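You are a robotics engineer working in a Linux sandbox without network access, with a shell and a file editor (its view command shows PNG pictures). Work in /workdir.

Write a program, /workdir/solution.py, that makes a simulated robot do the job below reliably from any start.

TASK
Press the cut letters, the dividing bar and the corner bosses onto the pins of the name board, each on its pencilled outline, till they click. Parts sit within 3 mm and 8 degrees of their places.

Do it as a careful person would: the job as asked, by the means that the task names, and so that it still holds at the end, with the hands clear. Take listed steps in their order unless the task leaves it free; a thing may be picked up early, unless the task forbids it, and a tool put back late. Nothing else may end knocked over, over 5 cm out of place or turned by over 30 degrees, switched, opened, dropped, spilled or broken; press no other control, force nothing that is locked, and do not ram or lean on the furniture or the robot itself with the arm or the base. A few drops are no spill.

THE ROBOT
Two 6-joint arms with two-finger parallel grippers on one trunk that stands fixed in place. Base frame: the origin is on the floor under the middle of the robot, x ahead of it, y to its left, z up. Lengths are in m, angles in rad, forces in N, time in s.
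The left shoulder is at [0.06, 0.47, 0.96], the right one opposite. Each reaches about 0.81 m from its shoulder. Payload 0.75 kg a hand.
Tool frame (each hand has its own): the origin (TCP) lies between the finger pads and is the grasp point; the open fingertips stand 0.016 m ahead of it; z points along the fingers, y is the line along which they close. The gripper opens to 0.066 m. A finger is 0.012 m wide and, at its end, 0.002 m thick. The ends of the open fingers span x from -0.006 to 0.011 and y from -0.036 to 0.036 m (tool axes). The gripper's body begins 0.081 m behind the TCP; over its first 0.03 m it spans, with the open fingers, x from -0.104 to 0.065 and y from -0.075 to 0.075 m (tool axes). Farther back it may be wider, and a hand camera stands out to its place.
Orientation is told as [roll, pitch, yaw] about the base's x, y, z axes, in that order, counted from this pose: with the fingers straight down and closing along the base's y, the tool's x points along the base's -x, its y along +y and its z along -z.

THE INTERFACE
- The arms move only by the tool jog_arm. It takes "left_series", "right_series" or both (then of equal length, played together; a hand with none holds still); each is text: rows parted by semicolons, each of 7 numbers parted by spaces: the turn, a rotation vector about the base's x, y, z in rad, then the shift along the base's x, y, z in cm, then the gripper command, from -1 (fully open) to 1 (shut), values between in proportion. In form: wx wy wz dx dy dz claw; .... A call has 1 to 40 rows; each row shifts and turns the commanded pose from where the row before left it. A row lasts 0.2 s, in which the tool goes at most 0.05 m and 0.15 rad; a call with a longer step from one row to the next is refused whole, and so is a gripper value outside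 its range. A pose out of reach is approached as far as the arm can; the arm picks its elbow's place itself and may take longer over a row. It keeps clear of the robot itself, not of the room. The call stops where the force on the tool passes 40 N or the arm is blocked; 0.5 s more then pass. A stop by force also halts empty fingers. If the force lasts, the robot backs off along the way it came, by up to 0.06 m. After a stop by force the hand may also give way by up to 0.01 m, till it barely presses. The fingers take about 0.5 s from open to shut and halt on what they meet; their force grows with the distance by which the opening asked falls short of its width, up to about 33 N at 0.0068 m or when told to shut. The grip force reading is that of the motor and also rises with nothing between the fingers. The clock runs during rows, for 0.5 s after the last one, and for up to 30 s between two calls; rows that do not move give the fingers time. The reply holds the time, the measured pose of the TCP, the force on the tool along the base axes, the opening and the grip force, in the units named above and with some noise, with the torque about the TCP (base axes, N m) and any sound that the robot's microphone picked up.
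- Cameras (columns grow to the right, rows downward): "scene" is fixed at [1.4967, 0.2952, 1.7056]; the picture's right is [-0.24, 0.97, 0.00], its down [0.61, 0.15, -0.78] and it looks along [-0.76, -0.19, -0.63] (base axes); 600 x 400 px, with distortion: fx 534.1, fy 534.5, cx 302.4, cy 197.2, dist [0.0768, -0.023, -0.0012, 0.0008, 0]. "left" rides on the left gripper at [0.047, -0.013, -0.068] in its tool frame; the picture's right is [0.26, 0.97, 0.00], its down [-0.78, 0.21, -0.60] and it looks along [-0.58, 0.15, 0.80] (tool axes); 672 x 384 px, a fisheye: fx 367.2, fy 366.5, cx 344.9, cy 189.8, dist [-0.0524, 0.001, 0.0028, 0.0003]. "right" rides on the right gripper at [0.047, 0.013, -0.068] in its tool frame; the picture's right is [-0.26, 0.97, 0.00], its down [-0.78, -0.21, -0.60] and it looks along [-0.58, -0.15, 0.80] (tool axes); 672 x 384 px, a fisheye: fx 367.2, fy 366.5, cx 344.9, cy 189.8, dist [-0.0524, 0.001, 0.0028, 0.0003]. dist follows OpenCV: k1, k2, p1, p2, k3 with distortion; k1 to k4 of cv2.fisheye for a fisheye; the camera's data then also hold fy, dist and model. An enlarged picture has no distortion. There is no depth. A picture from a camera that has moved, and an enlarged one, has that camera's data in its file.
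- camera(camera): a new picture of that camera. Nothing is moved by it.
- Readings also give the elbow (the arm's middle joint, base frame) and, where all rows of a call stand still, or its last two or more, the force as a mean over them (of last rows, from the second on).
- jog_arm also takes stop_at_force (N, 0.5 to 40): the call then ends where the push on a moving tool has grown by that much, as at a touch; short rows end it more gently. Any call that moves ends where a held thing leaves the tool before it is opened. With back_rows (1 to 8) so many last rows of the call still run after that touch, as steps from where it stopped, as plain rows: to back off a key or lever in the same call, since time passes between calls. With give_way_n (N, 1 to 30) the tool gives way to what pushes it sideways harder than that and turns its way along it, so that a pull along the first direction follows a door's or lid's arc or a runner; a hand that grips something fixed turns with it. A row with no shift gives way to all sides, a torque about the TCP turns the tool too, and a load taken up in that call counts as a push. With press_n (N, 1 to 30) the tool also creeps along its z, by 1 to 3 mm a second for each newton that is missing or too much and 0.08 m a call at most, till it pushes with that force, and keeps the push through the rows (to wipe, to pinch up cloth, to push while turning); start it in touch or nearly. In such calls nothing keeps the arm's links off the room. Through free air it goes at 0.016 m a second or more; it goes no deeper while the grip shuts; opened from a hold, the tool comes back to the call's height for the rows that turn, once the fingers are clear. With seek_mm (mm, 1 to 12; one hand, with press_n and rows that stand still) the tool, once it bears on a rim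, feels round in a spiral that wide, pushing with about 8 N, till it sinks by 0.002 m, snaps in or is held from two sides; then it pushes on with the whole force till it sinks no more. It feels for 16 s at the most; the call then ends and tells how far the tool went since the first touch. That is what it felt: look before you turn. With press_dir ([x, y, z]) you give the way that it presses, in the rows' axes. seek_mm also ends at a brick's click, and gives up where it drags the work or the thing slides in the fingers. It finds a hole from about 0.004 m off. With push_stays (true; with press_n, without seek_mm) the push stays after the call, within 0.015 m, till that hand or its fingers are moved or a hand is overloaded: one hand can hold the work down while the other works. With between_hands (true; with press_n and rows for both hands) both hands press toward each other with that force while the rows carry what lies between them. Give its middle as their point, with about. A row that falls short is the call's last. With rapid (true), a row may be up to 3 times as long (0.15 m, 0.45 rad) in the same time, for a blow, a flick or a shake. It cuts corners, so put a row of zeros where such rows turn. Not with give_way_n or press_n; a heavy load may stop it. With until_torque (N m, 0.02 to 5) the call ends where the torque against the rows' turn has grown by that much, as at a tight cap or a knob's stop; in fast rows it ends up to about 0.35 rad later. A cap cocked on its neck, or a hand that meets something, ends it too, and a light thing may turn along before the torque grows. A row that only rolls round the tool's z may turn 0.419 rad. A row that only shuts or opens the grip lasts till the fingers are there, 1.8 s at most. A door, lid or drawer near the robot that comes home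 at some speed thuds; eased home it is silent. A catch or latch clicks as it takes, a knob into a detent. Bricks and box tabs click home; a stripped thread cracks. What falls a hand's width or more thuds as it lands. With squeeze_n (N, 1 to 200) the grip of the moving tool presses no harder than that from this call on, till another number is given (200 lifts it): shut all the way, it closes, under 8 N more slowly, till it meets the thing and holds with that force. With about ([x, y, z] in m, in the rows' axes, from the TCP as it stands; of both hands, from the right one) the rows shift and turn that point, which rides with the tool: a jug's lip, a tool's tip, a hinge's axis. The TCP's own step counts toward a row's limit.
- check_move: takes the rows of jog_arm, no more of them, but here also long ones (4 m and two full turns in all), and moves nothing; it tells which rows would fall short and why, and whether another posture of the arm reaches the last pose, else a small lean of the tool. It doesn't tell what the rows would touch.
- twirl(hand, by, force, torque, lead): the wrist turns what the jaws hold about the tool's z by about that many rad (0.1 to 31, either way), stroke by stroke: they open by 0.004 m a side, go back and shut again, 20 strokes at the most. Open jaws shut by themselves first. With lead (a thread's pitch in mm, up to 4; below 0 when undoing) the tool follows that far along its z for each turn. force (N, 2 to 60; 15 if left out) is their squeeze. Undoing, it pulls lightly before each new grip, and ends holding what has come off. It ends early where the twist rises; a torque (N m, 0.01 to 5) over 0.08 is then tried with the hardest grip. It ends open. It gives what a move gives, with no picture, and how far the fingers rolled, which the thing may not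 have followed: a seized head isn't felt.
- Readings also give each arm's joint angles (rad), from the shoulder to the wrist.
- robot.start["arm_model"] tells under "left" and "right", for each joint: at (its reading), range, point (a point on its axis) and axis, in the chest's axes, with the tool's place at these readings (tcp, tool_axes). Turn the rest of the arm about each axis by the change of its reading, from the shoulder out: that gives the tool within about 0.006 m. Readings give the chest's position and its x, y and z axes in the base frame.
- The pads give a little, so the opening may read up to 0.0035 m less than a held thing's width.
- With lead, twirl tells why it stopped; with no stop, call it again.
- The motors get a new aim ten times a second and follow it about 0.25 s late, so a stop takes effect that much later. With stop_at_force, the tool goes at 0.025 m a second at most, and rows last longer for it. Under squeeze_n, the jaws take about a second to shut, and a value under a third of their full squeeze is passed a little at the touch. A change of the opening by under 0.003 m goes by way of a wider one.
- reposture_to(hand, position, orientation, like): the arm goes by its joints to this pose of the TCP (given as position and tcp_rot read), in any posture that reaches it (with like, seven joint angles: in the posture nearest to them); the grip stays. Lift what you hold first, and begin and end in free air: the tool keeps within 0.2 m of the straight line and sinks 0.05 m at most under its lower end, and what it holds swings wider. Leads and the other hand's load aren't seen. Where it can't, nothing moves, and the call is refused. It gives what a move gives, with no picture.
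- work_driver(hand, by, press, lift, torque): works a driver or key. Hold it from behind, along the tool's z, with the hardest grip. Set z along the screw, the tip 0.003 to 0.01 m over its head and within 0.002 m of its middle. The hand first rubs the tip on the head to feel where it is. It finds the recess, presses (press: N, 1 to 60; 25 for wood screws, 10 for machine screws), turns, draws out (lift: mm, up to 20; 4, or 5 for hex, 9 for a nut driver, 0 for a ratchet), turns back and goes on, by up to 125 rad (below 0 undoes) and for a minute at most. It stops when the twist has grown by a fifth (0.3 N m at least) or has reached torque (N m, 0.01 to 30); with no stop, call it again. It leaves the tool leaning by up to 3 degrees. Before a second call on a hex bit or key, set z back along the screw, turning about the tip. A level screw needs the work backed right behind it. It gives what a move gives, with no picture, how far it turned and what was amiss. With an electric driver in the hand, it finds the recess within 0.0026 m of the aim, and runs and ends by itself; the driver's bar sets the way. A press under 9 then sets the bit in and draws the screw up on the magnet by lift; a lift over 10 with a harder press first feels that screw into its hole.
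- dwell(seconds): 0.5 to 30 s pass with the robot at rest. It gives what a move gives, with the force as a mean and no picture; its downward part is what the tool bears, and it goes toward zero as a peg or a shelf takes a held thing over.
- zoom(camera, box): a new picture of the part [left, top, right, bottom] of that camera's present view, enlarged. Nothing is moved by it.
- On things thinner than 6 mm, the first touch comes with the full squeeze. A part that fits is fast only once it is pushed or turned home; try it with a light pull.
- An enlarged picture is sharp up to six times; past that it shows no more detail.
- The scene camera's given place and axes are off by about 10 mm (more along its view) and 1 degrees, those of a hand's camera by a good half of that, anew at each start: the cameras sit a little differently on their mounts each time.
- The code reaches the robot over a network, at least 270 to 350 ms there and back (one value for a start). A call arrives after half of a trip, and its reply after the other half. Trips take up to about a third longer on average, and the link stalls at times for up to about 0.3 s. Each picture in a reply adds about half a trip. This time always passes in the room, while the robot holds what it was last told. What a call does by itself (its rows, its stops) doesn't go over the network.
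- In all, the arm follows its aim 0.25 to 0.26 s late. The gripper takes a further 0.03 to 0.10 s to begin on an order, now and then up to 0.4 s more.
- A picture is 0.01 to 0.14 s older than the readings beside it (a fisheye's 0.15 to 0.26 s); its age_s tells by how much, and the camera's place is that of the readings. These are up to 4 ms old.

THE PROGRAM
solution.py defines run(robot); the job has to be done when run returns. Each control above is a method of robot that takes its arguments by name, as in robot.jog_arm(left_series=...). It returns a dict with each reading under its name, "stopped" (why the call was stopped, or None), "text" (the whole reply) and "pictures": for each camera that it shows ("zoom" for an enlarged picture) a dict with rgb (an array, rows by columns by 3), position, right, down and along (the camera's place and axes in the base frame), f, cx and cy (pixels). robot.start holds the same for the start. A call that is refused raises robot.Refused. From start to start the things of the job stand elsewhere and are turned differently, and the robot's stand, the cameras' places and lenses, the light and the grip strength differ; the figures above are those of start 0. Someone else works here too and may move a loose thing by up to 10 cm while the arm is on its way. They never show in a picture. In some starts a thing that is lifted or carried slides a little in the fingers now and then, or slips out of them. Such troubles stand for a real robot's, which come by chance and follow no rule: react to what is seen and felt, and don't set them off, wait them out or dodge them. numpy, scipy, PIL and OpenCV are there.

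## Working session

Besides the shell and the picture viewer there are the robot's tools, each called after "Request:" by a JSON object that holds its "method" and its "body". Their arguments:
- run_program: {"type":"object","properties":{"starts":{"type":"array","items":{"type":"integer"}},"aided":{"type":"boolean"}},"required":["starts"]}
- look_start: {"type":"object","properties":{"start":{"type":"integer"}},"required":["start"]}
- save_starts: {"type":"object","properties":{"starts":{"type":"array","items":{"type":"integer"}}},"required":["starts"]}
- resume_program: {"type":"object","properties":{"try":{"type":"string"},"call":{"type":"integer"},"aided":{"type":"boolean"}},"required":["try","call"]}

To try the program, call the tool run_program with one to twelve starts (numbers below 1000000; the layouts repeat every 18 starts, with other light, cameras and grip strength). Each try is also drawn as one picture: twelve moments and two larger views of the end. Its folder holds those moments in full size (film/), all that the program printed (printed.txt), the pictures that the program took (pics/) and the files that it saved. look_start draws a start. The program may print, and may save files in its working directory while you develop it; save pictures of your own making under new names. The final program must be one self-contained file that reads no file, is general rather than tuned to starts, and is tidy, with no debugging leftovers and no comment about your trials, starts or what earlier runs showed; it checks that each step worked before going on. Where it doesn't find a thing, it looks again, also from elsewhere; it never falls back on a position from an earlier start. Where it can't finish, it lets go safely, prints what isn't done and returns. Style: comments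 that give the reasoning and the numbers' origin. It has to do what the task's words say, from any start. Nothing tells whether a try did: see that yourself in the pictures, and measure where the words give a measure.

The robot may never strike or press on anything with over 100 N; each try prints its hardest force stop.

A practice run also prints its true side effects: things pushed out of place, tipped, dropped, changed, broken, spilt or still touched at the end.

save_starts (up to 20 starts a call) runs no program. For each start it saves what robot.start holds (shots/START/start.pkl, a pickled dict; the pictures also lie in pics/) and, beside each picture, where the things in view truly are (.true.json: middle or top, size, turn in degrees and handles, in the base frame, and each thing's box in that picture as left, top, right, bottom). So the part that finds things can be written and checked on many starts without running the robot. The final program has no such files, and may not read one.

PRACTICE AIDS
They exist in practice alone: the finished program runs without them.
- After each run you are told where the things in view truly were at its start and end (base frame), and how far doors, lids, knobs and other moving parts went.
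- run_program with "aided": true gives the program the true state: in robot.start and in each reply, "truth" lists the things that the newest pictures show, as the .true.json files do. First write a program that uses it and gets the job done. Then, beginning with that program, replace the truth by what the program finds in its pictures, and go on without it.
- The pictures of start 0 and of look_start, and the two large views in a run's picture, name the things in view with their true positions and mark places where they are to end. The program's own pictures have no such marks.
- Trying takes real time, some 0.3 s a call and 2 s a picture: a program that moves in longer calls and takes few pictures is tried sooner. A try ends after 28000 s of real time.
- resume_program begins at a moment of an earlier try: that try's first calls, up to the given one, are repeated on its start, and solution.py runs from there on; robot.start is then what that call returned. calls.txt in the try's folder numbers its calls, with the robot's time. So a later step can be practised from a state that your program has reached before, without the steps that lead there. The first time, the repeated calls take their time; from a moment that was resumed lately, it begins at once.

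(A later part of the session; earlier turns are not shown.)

```bash
cd /workdir; ls; ls dev src runs; wc -l src/* dev/*.py
```

```text
dev
pics
runs
shots
solution.py
src
start0
v
dev:
T6.pkl
bf.pkl
build.py
e1.py
e2.py
e3.py
e4.py
fing.pkl
gen_drawing.py
kin.py
letters.txt
m1.py
m2.py
m3.py
m4.py
mb.py
model1.pkl
out.sh
p1.py
p2.py
p3.py
pins.pkl
show.py
sol.py
t1.py
t2.py
t3.py
t4.py
t5.py
t6.py
t7.py
tex.npy
views.pkl
vz.py
x1.py
x2.py
x3.py
x4.py
x_base.py

runs:
002_start1
003_start1
004_start1
005_start17
006_start17
007_start17
008_start17
009_start17
010_start17
010_start3
011_start1
011_start17
012_start10
012_start3

src:
10_frames.py
20_shapes.py
20_shapes.py.in
30_vision.py
40_arm.py
50_survey.py
60_grips.py
   109 src/10_frames.py
   281 src/20_shapes.py
   171 src/20_shapes.py.in
   188 src/30_vision.py
   186 src/40_arm.py
    82 src/50_survey.py
    49 src/60_grips.py
     7 dev/build.py
    21 dev/e1.py
    41 dev/e2.py
    40 dev/e3.py
     3 dev/e4.py
    28 dev/gen_drawing.py
    82 dev/kin.py
    25 dev/m1.py
    45 dev/m2.py
    63 dev/m3.py
    39 dev/m4.py
    13 dev/mb.py
    24 dev/p1.py
     7 dev/p2.py
    19 dev/p3.py
    11 dev/show.py
   895 dev/sol.py
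    13 dev/t1.py
    43 dev/t2.py
    19 dev/t3.py
    30 dev/t4.py
    10 dev/t5.py
    11 dev/t6.py
    13 dev/t7.py
    21 dev/vz.py
    22 dev/x1.py
    10 dev/x2.py
    16 dev/x3.py
    24 dev/x4.py
    88 dev/x_base.py
  2749 total
```

```bash
cd /workdir; cat src/10_frames.py src/20_shapes.py.in; cat src/letters.txt 2>/dev/null | cut -c1-200 | head -40
```

```text
import itertools

import cv2
import numpy as np
from scipy import ndimage
from scipy.spatial.transform import Rotation

MM = 1e-3
DEG = np.pi / 180
UP = np.array([0.0, 0.0, 1.0])


# ---------------------------------------------------------------------------------------------
# Frames. A pose is a 4 x 4 matrix; a small change of one is [turn (3), shift (3)] in its own axes.
# ---------------------------------------------------------------------------------------------

def frame(rotation=np.eye(3), position=(0, 0, 0)):
    rotation, position = np.asarray(rotation), np.asarray(position)
    pose = np.zeros(np.broadcast_shapes(rotation.shape[:-2], position.shape[:-1]) + (4, 4))
    pose[..., :3, :3], pose[..., :3, 3], pose[..., 3, 3] = rotation, position, 1
    return pose


def about(axis, angle):
    """Rotation about axis 0, 1 or 2; the angle may be an array."""
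    i, j = (axis + 1) % 3, (axis + 2) % 3
    rotation = np.zeros(np.shape(angle) + (3, 3))
    rotation[..., axis, axis] = 1
    rotation[..., i, i] = rotation[..., j, j] = np.cos(angle)
    rotation[..., j, i], rotation[..., i, j] = np.sin(angle), -np.sin(angle)
    return rotation


def level(x, y, z=0.0, yaw=0.0):
    return frame(about(2, yaw), (x, y, z))


def shifted(pose, shift):
    """The pose moved along the axes of the frame that it is given in."""
    return frame(pose[..., :3, :3], pose[..., :3, 3] + shift)


def inverse(pose):
    back = np.swapaxes(pose[..., :3, :3], -1, -2)
    return frame(back, -(back @ pose[..., :3, 3:])[..., 0])


def carry(pose, points):
    return np.asarray(points) @ pose[:3, :3].T + pose[:3, 3]


def turn_of(rotation):
    return Rotation.from_matrix(rotation).as_rotvec()


def turned(vector):
    return Rotation.from_rotvec(vector).as_matrix()


def yaw_of(pose):
    return np.arctan2(pose[..., 1, 0], pose[..., 0, 0])


def tilt_of(pose):
    return np.arccos(np.clip(pose[2, 2], -1, 1))


def nudge(change):
    return frame(turned(change[:3]), change[3:])


def change_between(a, b):
    step = inverse(a) @ b
    return np.r_[turn_of(step[:3, :3]), step[:3, 3]]


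def adjoint(pose):
    """Carries a small change of the child frame over into the parent's axes."""
    rotation = pose[:3, :3]
    return np.block([[rotation, np.zeros((3, 3))],
                     [np.cross(pose[:3, 3], rotation.T).T, rotation]])


def spread(turn, shift):
    """Covariance of a pose from its standard deviations (one number or three of each)."""
    return np.diag(np.r_[np.broadcast_to(turn, 3), np.broadcast_to(shift, 3)] ** 2.0)


def fuse(*estimates):
    """The weighted mean of several (pose, covariance)."""
    first = estimates[0][0]
    weights = [np.linalg.inv(cov) for _, cov in estimates]
    cov = np.linalg.inv(sum(weights))
    pull = sum(w @ change_between(first, pose) for w, (pose, _) in zip(weights, estimates))
    return first @ nudge(cov @ pull), cov


def unit(vectors):
    return vectors / (np.linalg.norm(vectors, axis=-1, keepdims=True) + 1e-12)


def ramp(value, low, high):
    return np.clip((value - low) / (high - low), 0, 1)


def wrap(angle):
    return (angle + np.pi) % (2 * np.pi) - np.pi


# ---------------------------------------------------------------------------------------------
# The drawing of the name board and its parts, measured from enlarged pictures of the pencilled
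# outlines and pins, scaled by the board's 320 x 190 mm. The board's frame lies in the middle of its
# top face, x along the writing; a part's frame lies in the middle of its underside.
# ---------------------------------------------------------------------------------------------

BOARD_HALF = np.array([160, 95]) * MM
BOARD_THICKNESS = 12 * MM
PART_HEIGHT = 12 * MM
PIN_HEIGHT, PIN_RADIUS = 9.5 * MM, 1.5 * MM

# Pin holes in mm; outlines in tenths of a mm, the outer one anticlockwise, inner ones clockwise.
@LETTERS@
# Which shape belongs where on the board (mm).
LAYOUT = [('aa', -81.4, 39.1), ('na', -17.3, 47.0), ('o', 34.5, 36.6), ('da', 85.9, 47.0),
          ('ni', -101.0, -47.5), ('la', -41.1, -54.9), ('ya', 38.3, -47.1), ('o', 109.3, -57.4),
          ('bar', 0, 0),
          ('boss', -146, 80), ('boss', 146, 80), ('boss', -146, -80), ('boss', 146, -80)]

# Kinds of edge, by what lies on their two sides.
PENCIL, BOARD_RIM, RED, BLUE, BRASS, FINGER, CREASE = range(7)


def ellipse(a, b, count=72):
    angles = np.arange(count) * 2 * np.pi / count
    return np.c_[a * np.cos(angles), b * np.sin(angles)]


def trace(loops, spacing=MM):
    """Evenly spaced points on closed loops, and the tangents there, at height zero."""
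    rows = []
    for loop in loops:
        loop = np.vstack([loop, loop[:1]])
        length = np.r_[0, np.cumsum(np.linalg.norm(np.diff(loop, axis=0), axis=1))]
        at = np.linspace(0, length[-1], max(8, round(length[-1] / spacing)), endpoint=False)
        here, ahead, behind = (
            np.column_stack([np.interp((at + d) % length[-1], length, loop[:, 0]),
                             np.interp((at + d) % length[-1], length, loop[:, 1]), 0 * at])
            for d in (0, spacing / 3, -spacing / 3))
        rows.append(np.c_[here, unit(ahead - behind)])
    return np.vstack(rows)


def of_kind(rows, kind, height=0.0):
    return np.c_[rows[:, :2], rows[:, 2] + height, rows[:, 3:6], np.full(len(rows), kind)]


def silhouette(corners, eye, kind):
    """The outline of the convex body with these corners, as seen from the eye."""
    ahead = unit(corners.mean(0) - eye)
    side = unit(np.cross(ahead, (0.6, 0.8, 0.01)))
    rays = (corners - eye) @ np.column_stack([side, np.cross(ahead, side), ahead])
    hull = corners[cv2.convexHull(np.float32(rays[:, :2] / rays[:, 2:] * 1e3), clockwise=True,
                                  returnPoints=False)[:, 0]]
    sides = np.roll(hull, -1, 0) - hull
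    across = sides - np.outer(sides @ ahead, ahead)
    length = np.r_[0, np.cumsum(np.linalg.norm(across, axis=1) + 1e-9)]
    at = np.arange(0.3 * MM, length[-1], 0.7 * MM)
    index = np.searchsorted(length, at) - 1
    share = (at - length[index]) / np.diff(length)[index]
    return of_kind(np.c_[hull[index] + sides[index] * share[:, None], unit(sides[index])], kind)


class Shape:
    """A flat part with upright walls. `turns` are the turns that leave it as it is."""
    CELL = 0.25 * MM
    height = PART_HEIGHT

    def __init__(self, name, loops, holes, kind, turns=(0.0,)):
        self.name, self.loops, self.kind, self.turns = name, loops, kind, turns
        self.holes = np.c_[np.array(holes) * MM, np.zeros(len(holes))]
        self.outline = trace(loops)
        self.hole_rims = trace([hole[:2] + ellipse(1.7 * MM, -1.7 * MM) for hole in self.holes])
        self.radius = np.linalg.norm(loops[0], axis=1).max()
        self.half = np.abs(loops[0]).max(0) + 25 * MM
        solid = np.zeros(np.int32(2 * self.half / self.CELL)[::-1], np.uint8)
        cv2.fillPoly(solid, [np.int32((loop + self.half) / self.CELL * 16) for loop in loops],
                     1, shift=4)
        self.distances = (ndimage.distance_transform_edt(1 - solid)
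                          - ndimage.distance_transform_edt(solid)) * self.CELL

    def distance(self, points):
        """Distance from the outline in plan, below zero inside; about 25 mm at the most."""
        cell = np.int32((points[..., :2] + self.half) / self.CELL + 0.5)
        rows, columns = self.distances.shape
        return self.distances[np.clip(cell[..., 1], 0, rows - 1),
                              np.clip(cell[..., 0], 0, columns - 1)]

    def hides(self, points, eye, margin=0.7 * MM):
        """Which of the points lie behind the part, seen from the eye (all in the part's frame)."""
        hidden = np.zeros(len(points), bool)
        for height in np.linspace(0, self.height, 7):
            share = (height - points[:, 2]) / (eye[2] - points[:, 2])
            crossing = points + (eye - points) * share[:, None]
            hidden |= (share > 1e-3) & (self.distance(crossing) < margin)
        return hidden

    def edges(self, eye):
        """Walls that face the eye end at their foot and show a crease on top; others end on top."""
        points, tangents = self.outline[:, :3], self.outline[:, 3:]
        rays = unit(eye - points)
        facing = (np.cross(tangents, UP) * rays).sum(1)
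        foot = self.outline[facing > 0]
        foot = foot[~self.hides(foot[:, :3], eye, -0.3 * MM)]
        return np.vstack([of_kind(self.outline[facing <= 0], self.kind, self.height),
                          of_kind(foot, self.kind),
                          of_kind(self.outline[facing > 0.1], CREASE, self.height),
                          of_kind(self.hole_rims, CREASE, self.height)])

    def model(self, pose):
        return self.edges(inverse(pose)[:3, 3])


class Boss(Shape):
    """A brass cylinder with a domed top and a blind hole below."""
    height = 17 * MM
    PROFILE = np.array([(9.5, 0), (9.5, 9), (9.1, 11.3), (8.0, 13.3), (6.2, 15.1), (3.6, 16.4),
                        (0.5, 17)]) * MM

    def __init__(self):
        super().__init__('boss', [ellipse(9.5 * MM, 9.5 * MM)], [(0, 0)], BRASS, turns=None)
        self.corners = np.vstack([np.c_[ellipse(r, r, 48), np.full(48, z)]
                                  for r, z in self.PROFILE])

    def edges(self, eye):
        return silhouette(self.corners, eye, BRASS)


def make_shapes():
    shapes = {}
    for name, letter in LETTERS.items():
        loops = [np.array([pair.split(',') for pair in loop.split()], float) * 0.1 * MM
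                 for loop in letter['loops']]
        shapes[name] = Shape(name, loops, letter['holes'], RED)
    ring = [ellipse(18.55 * MM, 16.45 * MM), ellipse(7.9 * MM, -7 * MM)]
    shapes['o'] = Shape('o', ring, [(-13.26, 0), (13.26, 0)], RED, (0.0, np.pi))
    corner = ellipse(5 * MM, 5 * MM, 32)        # the bar is 190 x 12 mm with rounded corners
    bar = np.vstack([corner[np.arange(8 * k, 8 * k + 9) % 32] + np.array([x, y]) * MM
                     for k, (x, y) in enumerate([(90, 1), (-90, 1), (-90, -1), (90, -1)])])
    shapes['bar'] = Shape('bar', [bar], [(-80, 0), (80, 0)], BLUE, (0.0, np.pi))
    shapes['boss'] = Boss()
    return shapes


SHAPES = make_shapes()
PLACES = [(SHAPES[name], level(x * MM, y * MM)) for name, x, y in LAYOUT]
PINS = np.vstack([carry(home, shape.holes) for shape, home in PLACES])
BOARD_CORNERS = BOARD_HALF * [(-1, -1), (1, -1), (1, 1), (-1, 1)]


def moved(edges, pose):
    return np.c_[carry(pose, edges[:, :3]), edges[:, 3:6] @ pose[:3, :3].T, edges[:, 6]]


BOARD_EDGES = np.vstack([of_kind(trace([BOARD_CORNERS], 1.5 * MM), BOARD_RIM)]
                        + [moved(of_kind(shape.outline, PENCIL), home) for shape, home in PLACES])


def board_edges(eye, seated=(), loose=()):
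    """What the board shows to the eye, with parts (shape, pose) seated on it or lying about."""
    edges = [BOARD_EDGES] + [moved(shape.edges(carry(inverse(pose), eye)), pose)
                             for shape, pose in seated]
    owner = np.repeat(np.arange(-1, len(seated)), [len(rows) for rows in edges])
    edges = np.vstack(edges)
    keep = np.ones(len(edges), bool)
    for index, (shape, pose) in enumerate(list(seated) + list(loose)):
        back = inverse(pose)
        keep &= (owner == index) | ~shape.hides(carry(back, edges[:, :3]), carry(back, eye))
    return edges[keep]
```

```bash
cd /workdir; cat src/30_vision.py
```

```text
# ---------------------------------------------------------------------------------------------
# Seeing: the edges that a model should show are looked for in a picture, and its pose is fitted.
# ---------------------------------------------------------------------------------------------

class Picture:
    """An enlarged picture, which is a plain pinhole view."""

    def __init__(self, data):
        self.rgb = np.float32(data['rgb'])
        self.f, self.centre = data['f'], np.array([data['cx'], data['cy']])
        self.told = camera_pose(data)
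        self.blind = np.zeros(self.rgb.shape[:2], np.uint8)

    def project(self, points):
        """Pixels of points given in the camera's frame."""
        return points[..., :2] / np.maximum(points[..., 2:], 1e-3) * self.f + self.centre

    def colours(self, pixels):
        """Colours at an (n, m, 2) array of pixels; NaN outside the picture."""
        return cv2.remap(self.rgb, np.float32(np.clip(pixels, -9, 9999)), None, cv2.INTER_LINEAR,
                         borderMode=cv2.BORDER_CONSTANT, borderValue=(np.nan,) * 3)

    def holds(self, pixels, border=3):
        size = np.array(self.rgb.shape[1::-1])
        column, row = np.int32(np.clip(pixels, 0, size - 1)).T
        return ((pixels >= border) & (pixels < size - border)).all(-1) & (self.blind[row, column] == 0)

    def cover(self, corners):
        """Leave out what lies behind the convex body with these corners (camera's frame)."""
        hull = cv2.convexHull(np.int32(np.clip(self.project(corners), -5000, 5000)))
        cv2.fillConvexPoly(self.blind, hull, 1)


def enlarge(robot, camera, middle, half):
    """The zoom tool's reply for a window of the undistorted view, in units of the focal length."""
    lens = robot.start['pictures'][camera]
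    height, width = lens['rgb'].shape[:2]
    corners = np.array(middle) + np.outer((-1, 1), (half, half * (1 if camera != 'scene' else 2 / 3)))
    radius, k = np.linalg.norm(corners, axis=1, keepdims=True) + 1e-9, lens['dist']
    bent = np.arctan(radius) if lens['model'] == 'fisheye' else radius
    pixels = (corners / radius * bent * (1 + k[0] * bent ** 2 + k[1] * bent ** 4) * lens['f']
              + (lens['cx'], lens['cy']))
    box = np.clip(pixels, [(0, 0), (20, 20)], [(width - 20, height - 20), (width, height)])
    return robot.zoom(camera=camera, box=[int(round(value)) for value in box.ravel()])


def camera_pose(data):
    u, _, v = np.linalg.svd(np.column_stack([data['right'], data['down'], data['along']]))
    return frame(u @ v, data['position'])


# Colour measures that don't depend on brightness. Typical values of redness: letter 0.5, letter
# in glare 0 to 0.3, table 0.04, board -0.05. Of brassiness: boss 0.6, table 0.2, board 0.06.
def redness(c):
    return (c[..., 0] - 2 * c[..., 1] + c[..., 2]) / (c.sum(-1) + 30)


def blueness(c):
    return (c[..., 2] - c[..., 0]) / (c.sum(-1) + 30)


def brassiness(c):
    return (c[..., 1] - c[..., 2]) / (c[..., 1] + c[..., 2] + 20)


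def paleness(c):
    return c.min(-1) / (c.max(-1) + 15)


def plausibility(kind, inner, outer):
    """How well the colours on the two sides of an edge suit its kind (0 to 1)."""
    bright_in, bright_out = inner.mean(-1), outer.mean(-1)
    if kind == PENCIL:
        return (ramp(np.minimum(paleness(inner), paleness(outer)), 0.5, 0.65)
                * ramp(np.minimum(bright_in, bright_out), 65, 90))
    if kind == BOARD_RIM:
        return (ramp(paleness(inner), 0.5, 0.65) * ramp(bright_in - bright_out, 5, 25)
                * ramp(paleness(inner) - paleness(outer), 0.02, 0.12))
    if kind == BRASS:
        return ramp(brassiness(inner) - brassiness(outer), 0.03, 0.15)
    if kind == FINGER:
        return ramp(bright_out - bright_in, 8, 30) * ramp(-inner.max(-1), -150, -110)
    glare = ramp(inner.min(-1), 130, 180) * ramp(inner[..., 2] - outer[..., 2], 10, 40)
    if kind == RED:
        return np.maximum(ramp(redness(inner) - redness(outer), 0.02, 0.1), 0.6 * glare)
    if kind == BLUE:
        return np.maximum(ramp(blueness(inner) - blueness(outer), 0.03, 0.12), 0.6 * glare)
    # CREASE: a top face meets its own wall or a hole, both darker and of the part's colour.
    return (ramp(bright_in - bright_out, 2, 10)
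            * ramp(np.maximum(redness(outer), blueness(outer)), 0.08, 0.2))


def edge_candidates(picture, pixels, normals, kinds, step):
    """The four likeliest edges along each normal: their offsets (pixels) and weights."""
    ticks = np.arange(-30, 31)
    colours = picture.colours(pixels[:, None] + (normals * step[:, None])[:, None] * ticks[:, None])
    inside = ndimage.minimum_filter1d(np.isfinite(colours[..., 0]), 11, axis=1)
    colours = np.nan_to_num(colours)
    light = ndimage.gaussian_filter1d(colours.mean(-1), 4, axis=1) + 25
    slope = ndimage.gaussian_filter1d(colours, 1.8, axis=1, order=1) * 4.5
    grey = slope.mean(-1, keepdims=True)
    # Shadows change brightness only, so a change of hue counts for more.
    strength = np.sqrt(0.5 * grey[..., 0] ** 2 + ((slope - grey) ** 2).sum(-1)) / light
    line, brass = kinds == PENCIL, kinds == BRASS
    strength[line] = ndimage.gaussian_filter1d(colours[line].mean(-1), 2, axis=1,
                                               order=2) * 40 / light[line]
    strength[brass] = ndimage.gaussian_filter1d(-brassiness(colours[brass]), 1.8, axis=1,
                                                order=1) * 7
    before, after = np.roll(strength, 1, 1), np.roll(strength, -1, 1)
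    weight = ((strength > before) & (strength >= after) & inside) * ramp(strength, 0.05, 0.25)
    weight[:, :5] = weight[:, -5:] = 0
    for kind in np.unique(kinds):
        rows, gap = kinds == kind, 5 if kind == PENCIL else 4
        weight[rows] *= plausibility(kind, np.roll(colours[rows], gap, 1),
                                     np.roll(colours[rows], -gap, 1))
    offset = ticks + (after - before) / (2 * np.maximum(2 * strength - before - after, 1e-6))
    best = np.argsort(-weight, axis=1)[:, :4]
    return (np.take_along_axis(offset, best, 1) * step[:, None],
            np.take_along_axis(weight, best, 1))


class Fit:
    """A model's pose in a camera's frame, its covariance, and the edges (mm) that bear it out."""

    def __init__(self, pose, cov, found, expected):
        self.pose, self.cov, self.found = pose, cov, found
        self.share = found / max(expected, 1)


def fit(picture, model, guess, prior, windows=(2, 1, 0.5, 0.25), start=None, stride=1):
    """Fit the pose of a model, near a guess whose covariance is `prior`.

    model(pose) gives the edges in view as rows of point, tangent and kind. Each edge point is
    drawn to the picture's edges within a window (mm) that narrows from pass to pass, so clutter
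    first averages out and is then left out.
    """
    pose = guess if start is None else start
    stiffness = np.linalg.inv(prior)
    information, found, expected = stiffness, 0.0, 0
    for window in windows:
        edges = model(pose)[::stride]
        if window > 0.6:
            edges = edges[edges[:, 6] != CREASE]
        seen = carry(pose, edges[:, :3])
        keep = picture.holds(picture.project(seen)) & (seen[:, 2] > 0.02)
        edges, seen = edges[keep], seen[keep]
        if len(edges) < 6:
            return Fit(pose, prior, 0.0, 0)
        pixels, scale = picture.project(seen), picture.f / seen[:, 2]
        along = unit(picture.project(carry(pose, edges[:, :3] + 1e-4 * edges[:, 3:6])) - pixels)
        normals = np.c_[-along[:, 1], along[:, 0]]
        push = np.c_[normals, -(normals * seen[:, :2]).sum(1) / seen[:, 2]] * scale[:, None]
        push = push @ pose[:3, :3]
        jacobian = np.c_[np.cross(edges[:, :3], push), push]
        sigma = np.maximum(window * MM * scale, 0.7)
        step = np.maximum(np.maximum(sigma / 9, 0.5), 0.11 * MM * scale * (edges[:, 6] == PENCIL))
        offsets, weights = edge_candidates(picture, pixels, normals, edges[:, 6], step)
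        away, change = change_between(guess, pose), np.zeros(6)
        for _ in range(5):
            near = weights * np.exp(
                -0.5 * ((offsets - (jacobian @ change)[:, None]) / sigma[:, None]) ** 2)
            mass = near.sum(1) + 1e-9
            # Neighbouring points err alike, so each counts as if it were a whole window off.
            trust = mass / (mass + 0.2) / sigma ** 2 * stride
            information = jacobian.T @ (jacobian * trust[:, None]) + stiffness
            change = np.linalg.solve(information, jacobian.T @ (
                trust * (near * offsets).sum(1) / mass) - stiffness @ away)
        pose = pose @ nudge(change)
        found, expected = np.minimum(mass, 1).sum() * stride, len(edges) * stride
    return Fit(pose, np.linalg.inv(information), found, expected)


def search(picture, model, guess, prior, radius, pitch=5 * MM, turns=(0.0,), start=None):
    """Like fit, but tried from a grid of shifts (and turns) in the model's own plane."""
    ticks = np.arange(-round(radius / pitch), round(radius / pitch) + 1) * pitch
    middle = guess if start is None else start
    starts = [middle @ level(x, y, 0, turn) for x in ticks for y in ticks for turn in turns
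              if np.hypot(x, y) <= radius + pitch / 2]
    edges = model(guess)
    stride = max(1, len(edges) // 150)
    rough = [fit(picture, lambda _: edges, guess, prior, (pitch / MM / 2, 1.2), pose, stride)
             for pose in starts]
    rough.sort(key=lambda result: -result.found)
    fine = [fit(picture, model, guess, prior, (1.5, 1, 0.5, 0.25), result.pose)
            for result in rough[:4]]
    return max(fine, key=lambda result: result.found)
```

```bash
cd /workdir; cat src/40_arm.py
```

```text
# ---------------------------------------------------------------------------------------------
# The arms. Lengths and ranges are those of robot.start["arm_model"]. The six joints are waist,
# shoulder, elbow, forearm roll, wrist pitch and wrist roll.
# ---------------------------------------------------------------------------------------------

SENSE = {'left': -1.0, 'right': 1.0}
SHOULDER = {'left': np.array([0.06, 0.47, 0.96]), 'right': np.array([0.06, -0.47, 0.96])}
UPPER_ARM, UPPER_BEND = np.hypot(0.3, 0.05955), np.arctan2(0.05955, 0.3)
FOREARM, HAND = 0.3, 0.1997
LOWEST = np.array([-3.05, -1.81, 0.4, -3.05, -1.83, -3.05])     # the elbow stays short of straight
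HIGHEST = np.array([3.05, 1.22, 3.1, 3.05, 2.19, 3.05])
FULL_OPENING = 66 * MM

# Corners of the hand in the tool frame: fingertips, body, and the bracket that stands out behind.
HAND_CORNERS = np.array([(x, side * y, z) for side in (-1, 1) for x, y, z in (
    (-6, 36, 16), (8, 36, 16), (65, 75, -81), (-35, 75, -81), (-104, 40, -102))]) * MM


def forward(name, joints):
    """The tool's pose at these joint angles."""
    waist, shoulder, elbow, roll, pitch, twist = np.moveaxis(joints, -1, 0)
    sense = SENSE[name]
    plane = about(2, sense * waist)
    forearm = plane @ about(1, shoulder + elbow)
    tool = forearm @ about(2, sense * roll) @ about(1, pitch) @ about(2, sense * twist)
    return frame(tool, SHOULDER[name] + (plane @ about(1, shoulder + UPPER_BEND))[..., 2]
                 * UPPER_ARM + forearm[..., 2] * FOREARM + tool[..., 2] * HAND)


def backward(name, pose):
    """Joint angles for a pose of the tool. Out of reach, the elbow comes out below its range."""
    sense = SENSE[name]
    x, y, z = np.moveaxis(pose[..., :3, 3] - pose[..., :3, 2] * HAND - SHOULDER[name], -1, 0)
    bend = np.arccos(np.clip((x * x + y * y + z * z - UPPER_ARM ** 2 - FOREARM ** 2)
                             / (2 * UPPER_ARM * FOREARM), -1, 1))
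    upper = np.arctan2(np.hypot(x, y), z) - np.arctan2(FOREARM * np.sin(bend),
                                                       UPPER_ARM + FOREARM * np.cos(bend))
    bearing = np.arctan2(y, x)
    wrist = about(1, -upper - bend) @ about(2, -bearing) @ pose[..., :3, :3]
    return np.stack([sense * bearing, upper - UPPER_BEND, bend + UPPER_BEND,
                     sense * np.arctan2(wrist[..., 1, 2], wrist[..., 0, 2]),
                     np.arccos(np.clip(wrist[..., 2, 2], -1, 1)),
                     sense * np.arctan2(wrist[..., 2, 1], -wrist[..., 2, 0])], -1)


def leaning(heading, lean):
    """Fingers down and leaning towards the heading, with the camera on the upper side.

    The camera is mounted 35 degrees off the fingers, so at that lean it looks straight down.
    """
    return about(2, heading) @ about(1, np.pi - np.asarray(lean)) @ about(2, np.pi)


class Halted(Exception):
    """A move was stopped or fell short."""


class Arm:
    """One arm, moved by its joints so that each joint's friction can be made up for.

    A joint stays put until the command leads it by enough. `slack` is half the width of that dead
    band and `sag` its middle; both are learnt from where the joints come to rest.
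    """
    CLOSE = np.array([1.2, 2, 3, 6, 5, 8]) * 1e-3       # each moves the tool by 0.3 to 0.6 mm

    def __init__(self, robot, name):
        self.robot, self.name = robot, name
        self.read(robot.start)
        self.command, self.aim = self.told, self.joints
        self.claw = -1.0
        self.slack = np.array([2.0, 20, 5, 3, 4, 3]) * 1e-3
        self.sag = np.array([0.0, 7, 0, 0, 0, 0]) * 1e-3
        self.mount = inverse(self.told) @ camera_pose(robot.start['pictures'][name])

    def read(self, reply):
        self.reply = reply
        self.opening = reply[self.name + '_grip_width']
        self.force = np.array(reply[self.name + '_force'])
        self.joints = np.delete(reply[self.name + '_joint angles'], 2)
        roll, pitch, yaw = reply[self.name + '_tcp_rot']
        self.refine(frame(about(2, yaw) @ about(1, pitch) @ about(0, roll) @ about(1, np.pi),
                          reply[self.name + '_position']))

    def refine(self, told):
        """The joint angles come in steps of 0.1 degree, the tool's pose to 1 mrad and 0.1 mm."""
        pose, noise = forward(self.name, self.joints), np.repeat([1e-3, 0.1 * MM], 3)
        slope = np.array([change_between(pose, near) / 1e-5 / noise
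                          for near in forward(self.name, self.joints + 1e-5 * np.eye(6))])
        self.told = told
        self.joints = self.joints + np.linalg.solve(slope @ slope.T + np.eye(6) / 1.5e-3 ** 2,
                                                    slope @ (change_between(pose, told) / noise))

    def play(self, aims, **options):
        """Send the arm through these commanded joint angles, a row or more for each."""
        rows, command, before = [], self.command, self.aim
        for aim in np.clip(aims, LOWEST, HIGHEST):
            step = change_between(command, forward(self.name, aim))
            pieces = int(max(np.linalg.norm(step[:3]) / 0.14, np.linalg.norm(step[3:]) / 0.045)) + 1
            for piece in range(1, pieces + 1):
                joints = before + (aim - before) * piece / pieces
                pose = forward(self.name, joints)
                numbers = np.r_[turn_of(pose[:3, :3] @ command[:3, :3].T),
                                (pose[:3, 3] - command[:3, 3]) * 100, self.claw]
                rows.append((' '.join(f'{n:.6f}' for n in numbers), pose, joints))
                command = pose
            before = aim
        for first in range(0, len(rows), 40):
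            batch = rows[first:first + 40]
            series = {self.name + '_series': '; '.join(row[0] for row in batch)}
            self.read(self.robot.jog_arm(**series, **options))
            _, self.command, self.aim = batch[-1]
            if self.reply['stopped']:
                self.command, self.aim = self.told, self.joints     # as the robot does on a stop
                raise Halted(self.reply['stopped'])
            if any('out of reach' in key for key in self.reply):
                self.take_up_again()
                raise Halted('out of reach')

    def take_up_again(self):
        """A command that fell short ends at an unknown pose, so set a known one."""
        roll_pitch_yaw = self.reply[self.name + '_tcp_rot']
        self.command, self.aim = shifted(self.told, 5 * MM * UP), self.joints
        self.read(self.robot.reposture_to(hand=self.name, position=list(self.command[:3, 3]),
                                          orientation=list(roll_pitch_yaw)))

    def follow(self, path, **options):
        """Go through these joint angles, each joint led by its slack in the way that it turns."""
        start, path = self.joints, np.array(path)
        way = np.diff(np.vstack([start, path]), axis=0)
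        turning = np.abs(path - start).max(0) > 0.5 * self.CLOSE
        lead = np.sign(way) * self.slack - self.sag
        aims = np.where(turning, np.vstack([start + lead[0], path + lead]), self.aim)
        self.play(np.vstack([aims, aims[-1:]]), **options)

        lag = (self.joints - self.aim) - (self.sag - np.sign(way[-1]) * self.slack)
        self.sag = self.sag + 0.8 * lag * turning

    def glide(self, joints, pace=15 * MM, **options):
        """Go straight to nearby joint angles; `pace` is the length of a row."""
        step = change_between(forward(self.name, self.joints), forward(self.name, joints))
        count = int(max(np.linalg.norm(step[3:]), np.linalg.norm(step[:3]) * HAND) / pace) + 1
        self.follow(np.linspace(self.joints, joints, count + 1)[1:], **options)

    def settle(self, joints, tries=4):
        """Glide there again and again, till the joints read right."""
        for _ in range(tries):
            off = np.abs(joints - self.joints) > self.CLOSE
            if not off.any():
                return
            self.glide(np.where(off, joints, self.joints))

    def travel(self, joints, floor):
        """Go there by the joints, with the shoulder raised wherever the hand is under the floor."""
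        count = int((np.abs(joints - self.joints) / [0.07, 0.07, 0.09, 0.14, 0.14, 0.14]).max()) + 2
        path = np.linspace(self.joints, joints, count)
        for _ in range(3):
            corners = np.array([carry(pose, HAND_CORNERS) for pose in forward(self.name, path)])
            radius = np.linalg.norm((corners - SHOULDER[self.name])[..., :2], axis=-1)
            path[:, 1] -= (np.maximum(floor - corners[..., 2], 0) / (radius + 0.05)).max(1)
        self.follow(np.vstack([path, joints]))

    def swing(self, joints):
        """Go there round the waist and turn the hand about the upright, so a part stays level."""
        ends = forward(self.name, np.array([self.joints, joints]))
        x, y, z = (ends[:, :3, 3] - ends[:, :3, 2] * HAND - SHOULDER[self.name]).T
        short = yaw_of(ends[1, :3, :3] @ ends[0, :3, :3].T)
        rest = turn_of(ends[0, :3, :3].T @ about(2, -short) @ ends[1, :3, :3])
        for turn in (short, short - np.copysign(2 * np.pi, short)):
            count = int(max(np.linalg.norm(ends[1, :3, 3] - ends[0, :3, 3]) / 0.025,
                            abs(turn) / 0.1)) + 2
            share = np.linspace(0, 1, count)
            bearing, radius, height = (np.interp(share, (0, 1), values)
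                                       for values in (np.arctan2(y, x), np.hypot(x, y), z))
            rotation = about(2, share * turn) @ ends[0, :3, :3] @ turned(np.outer(share, rest))
            wrist = np.c_[radius * np.cos(bearing), radius * np.sin(bearing), height]
            path = backward(self.name, frame(rotation, SHOULDER[self.name] + wrist
                                             + rotation[:, :, 2] * HAND))
            if np.abs(np.diff(path, axis=0)).max() < 0.4 and (path[:, 4] < HIGHEST[4]).all():
                return self.follow(path[1:])
        self.travel(joints, ends[:, 2, 3].min())

    def open_to(self, opening, **options):
        self.claw = float(np.clip(1 - 2 * opening / FULL_OPENING, -1, 1))
        self.play([self.aim], **options)
```

```bash
cd /workdir; cat src/50_survey.py src/60_grips.py
```

```text
# ---------------------------------------------------------------------------------------------
# Calibration. The joints read a few degrees wrong and the cameras sit a little off, but these
# errors stay the same for a whole start, so every view of the board refines them.
# ---------------------------------------------------------------------------------------------

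# A finger's corners (mm) in the tool frame, y counted outwards from the pad; from its silhouette.
FINGER_TIP = np.array([(x, y, 16) for x in (-3.9, 6.1) for y in (0.1, 1.7)]) * MM
FINGER_TAPER = (np.array([(x, y, -14) for x in (-14.4, 12.0) for y in (3.0, 15.1)]) * MM
                - FINGER_TIP) / (30 * MM)


def finger_corners(opening, side, length):
    corners = np.vstack([FINGER_TIP, FINGER_TIP + FINGER_TAPER * length])
    return (corners + (0, opening / 2, 0)) * (1, side, 1)


def finger_edges(opening, eye):
    edges = np.vstack([silhouette(finger_corners(opening, side, 30 * MM), eye, FINGER)
                       for side in (-1, 1)])
    return edges[edges[:, 2] > -12 * MM]


class Survey:
    """A Kalman filter over joint offsets, camera mounts and the board's x, y, z and yaw."""
    JOINTS = {'left': slice(0, 6), 'right': slice(6, 12)}
    MOUNTS = {'left': slice(12, 18), 'right': slice(18, 24), 'scene': slice(24, 30)}
    BOARD = slice(30, 34)

    def __init__(self):
        joints = [0.012, 0.01, 0.01, 0.035, 0.035, 0.035]       # sizes as told in the robot's data
        hand, scene = [0.5 * DEG] * 3 + [4 * MM] * 3, [1 * DEG] * 3 + [10 * MM] * 2 + [20 * MM]
        self.state = np.zeros(34)
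        self.cov = np.diag(np.r_[joints, joints, hand, hand, scene, [0.1] * 4] ** 2)

    def board(self, state=None):
        return level(*(self.state if state is None else state)[self.BOARD])

    def table_height(self):
        return self.board()[2, 3] - BOARD_THICKNESS

    def loosen_board(self, shift, turn):
        """The board lies loose: allow for its having been moved by about this much."""
        self.cov[self.BOARD, self.BOARD] += np.diag([shift, shift, 0, turn]) ** 2

    def mount(self, arm, state=None):
        return arm.mount @ nudge((self.state if state is None else state)[self.MOUNTS[arm.name]])

    def tool(self, arm, state=None):
        offsets = (self.state if state is None else state)[self.JOINTS[arm.name]]
        return forward(arm.name, arm.joints + offsets)

    def joints_for(self, arm, pose):
        return backward(arm.name, pose) - self.state[self.JOINTS[arm.name]]

    def hand_camera(self, arm, state=None):
        return self.tool(arm, state) @ self.mount(arm, state)

    def scene_camera(self, told, state=None):
        return told @ nudge((self.state if state is None else state)[self.MOUNTS['scene']])

    def slope(self, view, state):
        pose = view(state)
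        return pose, np.column_stack([change_between(pose, view(state + step)) / 1e-5
                                      for step in np.eye(len(state)) * 1e-5])

    def expect(self, view, noise):
        """Pose and covariance of view(state), a thing's pose in a camera with this noise."""
        pose, slope = self.slope(view, self.state)
        into_thing = adjoint(inverse(pose))
        return pose, slope @ self.cov @ slope.T + into_thing @ noise @ into_thing.T

    def learn(self, view, prior, result):
        """Take in a fit that was made with the prior from expect."""
        _, slope = self.slope(view, self.state)
        gain = self.cov @ slope.T @ np.linalg.inv(prior)
        state = self.state
        for _ in range(3):
            state = self.state + gain @ (change_between(view(state), result.pose)
                                         + slope @ (state - self.state))
        self.state, self.cov = state, self.cov - gain @ (prior - result.cov) @ gain.T


# ---------------------------------------------------------------------------------------------
# Where a part can be pinched.
# ---------------------------------------------------------------------------------------------

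PINCH = np.array([1.1, 0, 13.5]) * MM       # the middle of the fingertips, in the tool frame


def find_pinches(shape):
    """Rows of x, y, heading, width and flaw; the fingers close across the heading.

    A pinch is good where the two fingertips meet the walls squarely and opposite each other, so
    that closing doesn't turn the part, and near the middle, so that pressing doesn't tip it.
    """
    points, tangents = shape.outline[:, :2], shape.outline[:, 3:5]
    middle, rows = shape.holes[:, :2].mean(0), []
    for heading in np.arange(0, 360, 5) * DEG:
        axes = about(2, heading)[:2, :2]
        along, across = (points @ axes).T
        best = None
        for offset in middle @ axes[:, 0] + np.arange(-16, 17) * MM:
            strip = np.flatnonzero(np.abs(along - offset) < 4 * MM)
            swept = (along > offset - 14 * MM) & (along < offset + 7 * MM)
            if len(strip) < 4:
                continue
            ends = strip[[across[strip].argmin(), across[strip].argmax()]]
            width = np.diff(across[ends])[0]
            skew = np.abs(tangents[ends] @ axes[:, 1]).max()
            # The finger above the tip stands back by 0.1 mm a mm; more of the part must not stick out.
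            beyond = (np.abs(across - across[ends].mean()) - width / 2
                      - 0.1 * np.maximum(offset - along - 4 * MM, 0))[swept].max()
            flats = [along[strip][np.abs(across[strip] - across[end]) < 0.1 * MM] for end in ends]
            apart = max(flats[0].min() - flats[1].max(), flats[1].min() - flats[0].max(), 0)
            off_middle = abs(offset - middle @ axes[:, 0])
            flaw = (skew / 0.25) ** 2 + (apart / width / 0.12) ** 2 + (off_middle / (12 * MM)) ** 2 \
                + (max(beyond, 0) / (0.5 * MM)) ** 2
            if 10 * MM < width < 54 * MM and flaw < 3 and (best is None or flaw < best[-1]):
                best = (*(axes @ (offset, across[ends].mean())), heading, width, flaw)
        if best:
            rows.append(best)
    return np.array(rows)


def grip_pose(pinch, lean, height=7.5 * MM):
    """The tool's pose in the part's frame."""
    rotation = leaning(pinch[..., 2], lean)
    spot = np.stack([pinch[..., 0], pinch[..., 1], np.full(pinch.shape[:-1], height)], -1)
    return frame(rotation, spot - rotation @ PINCH)
```

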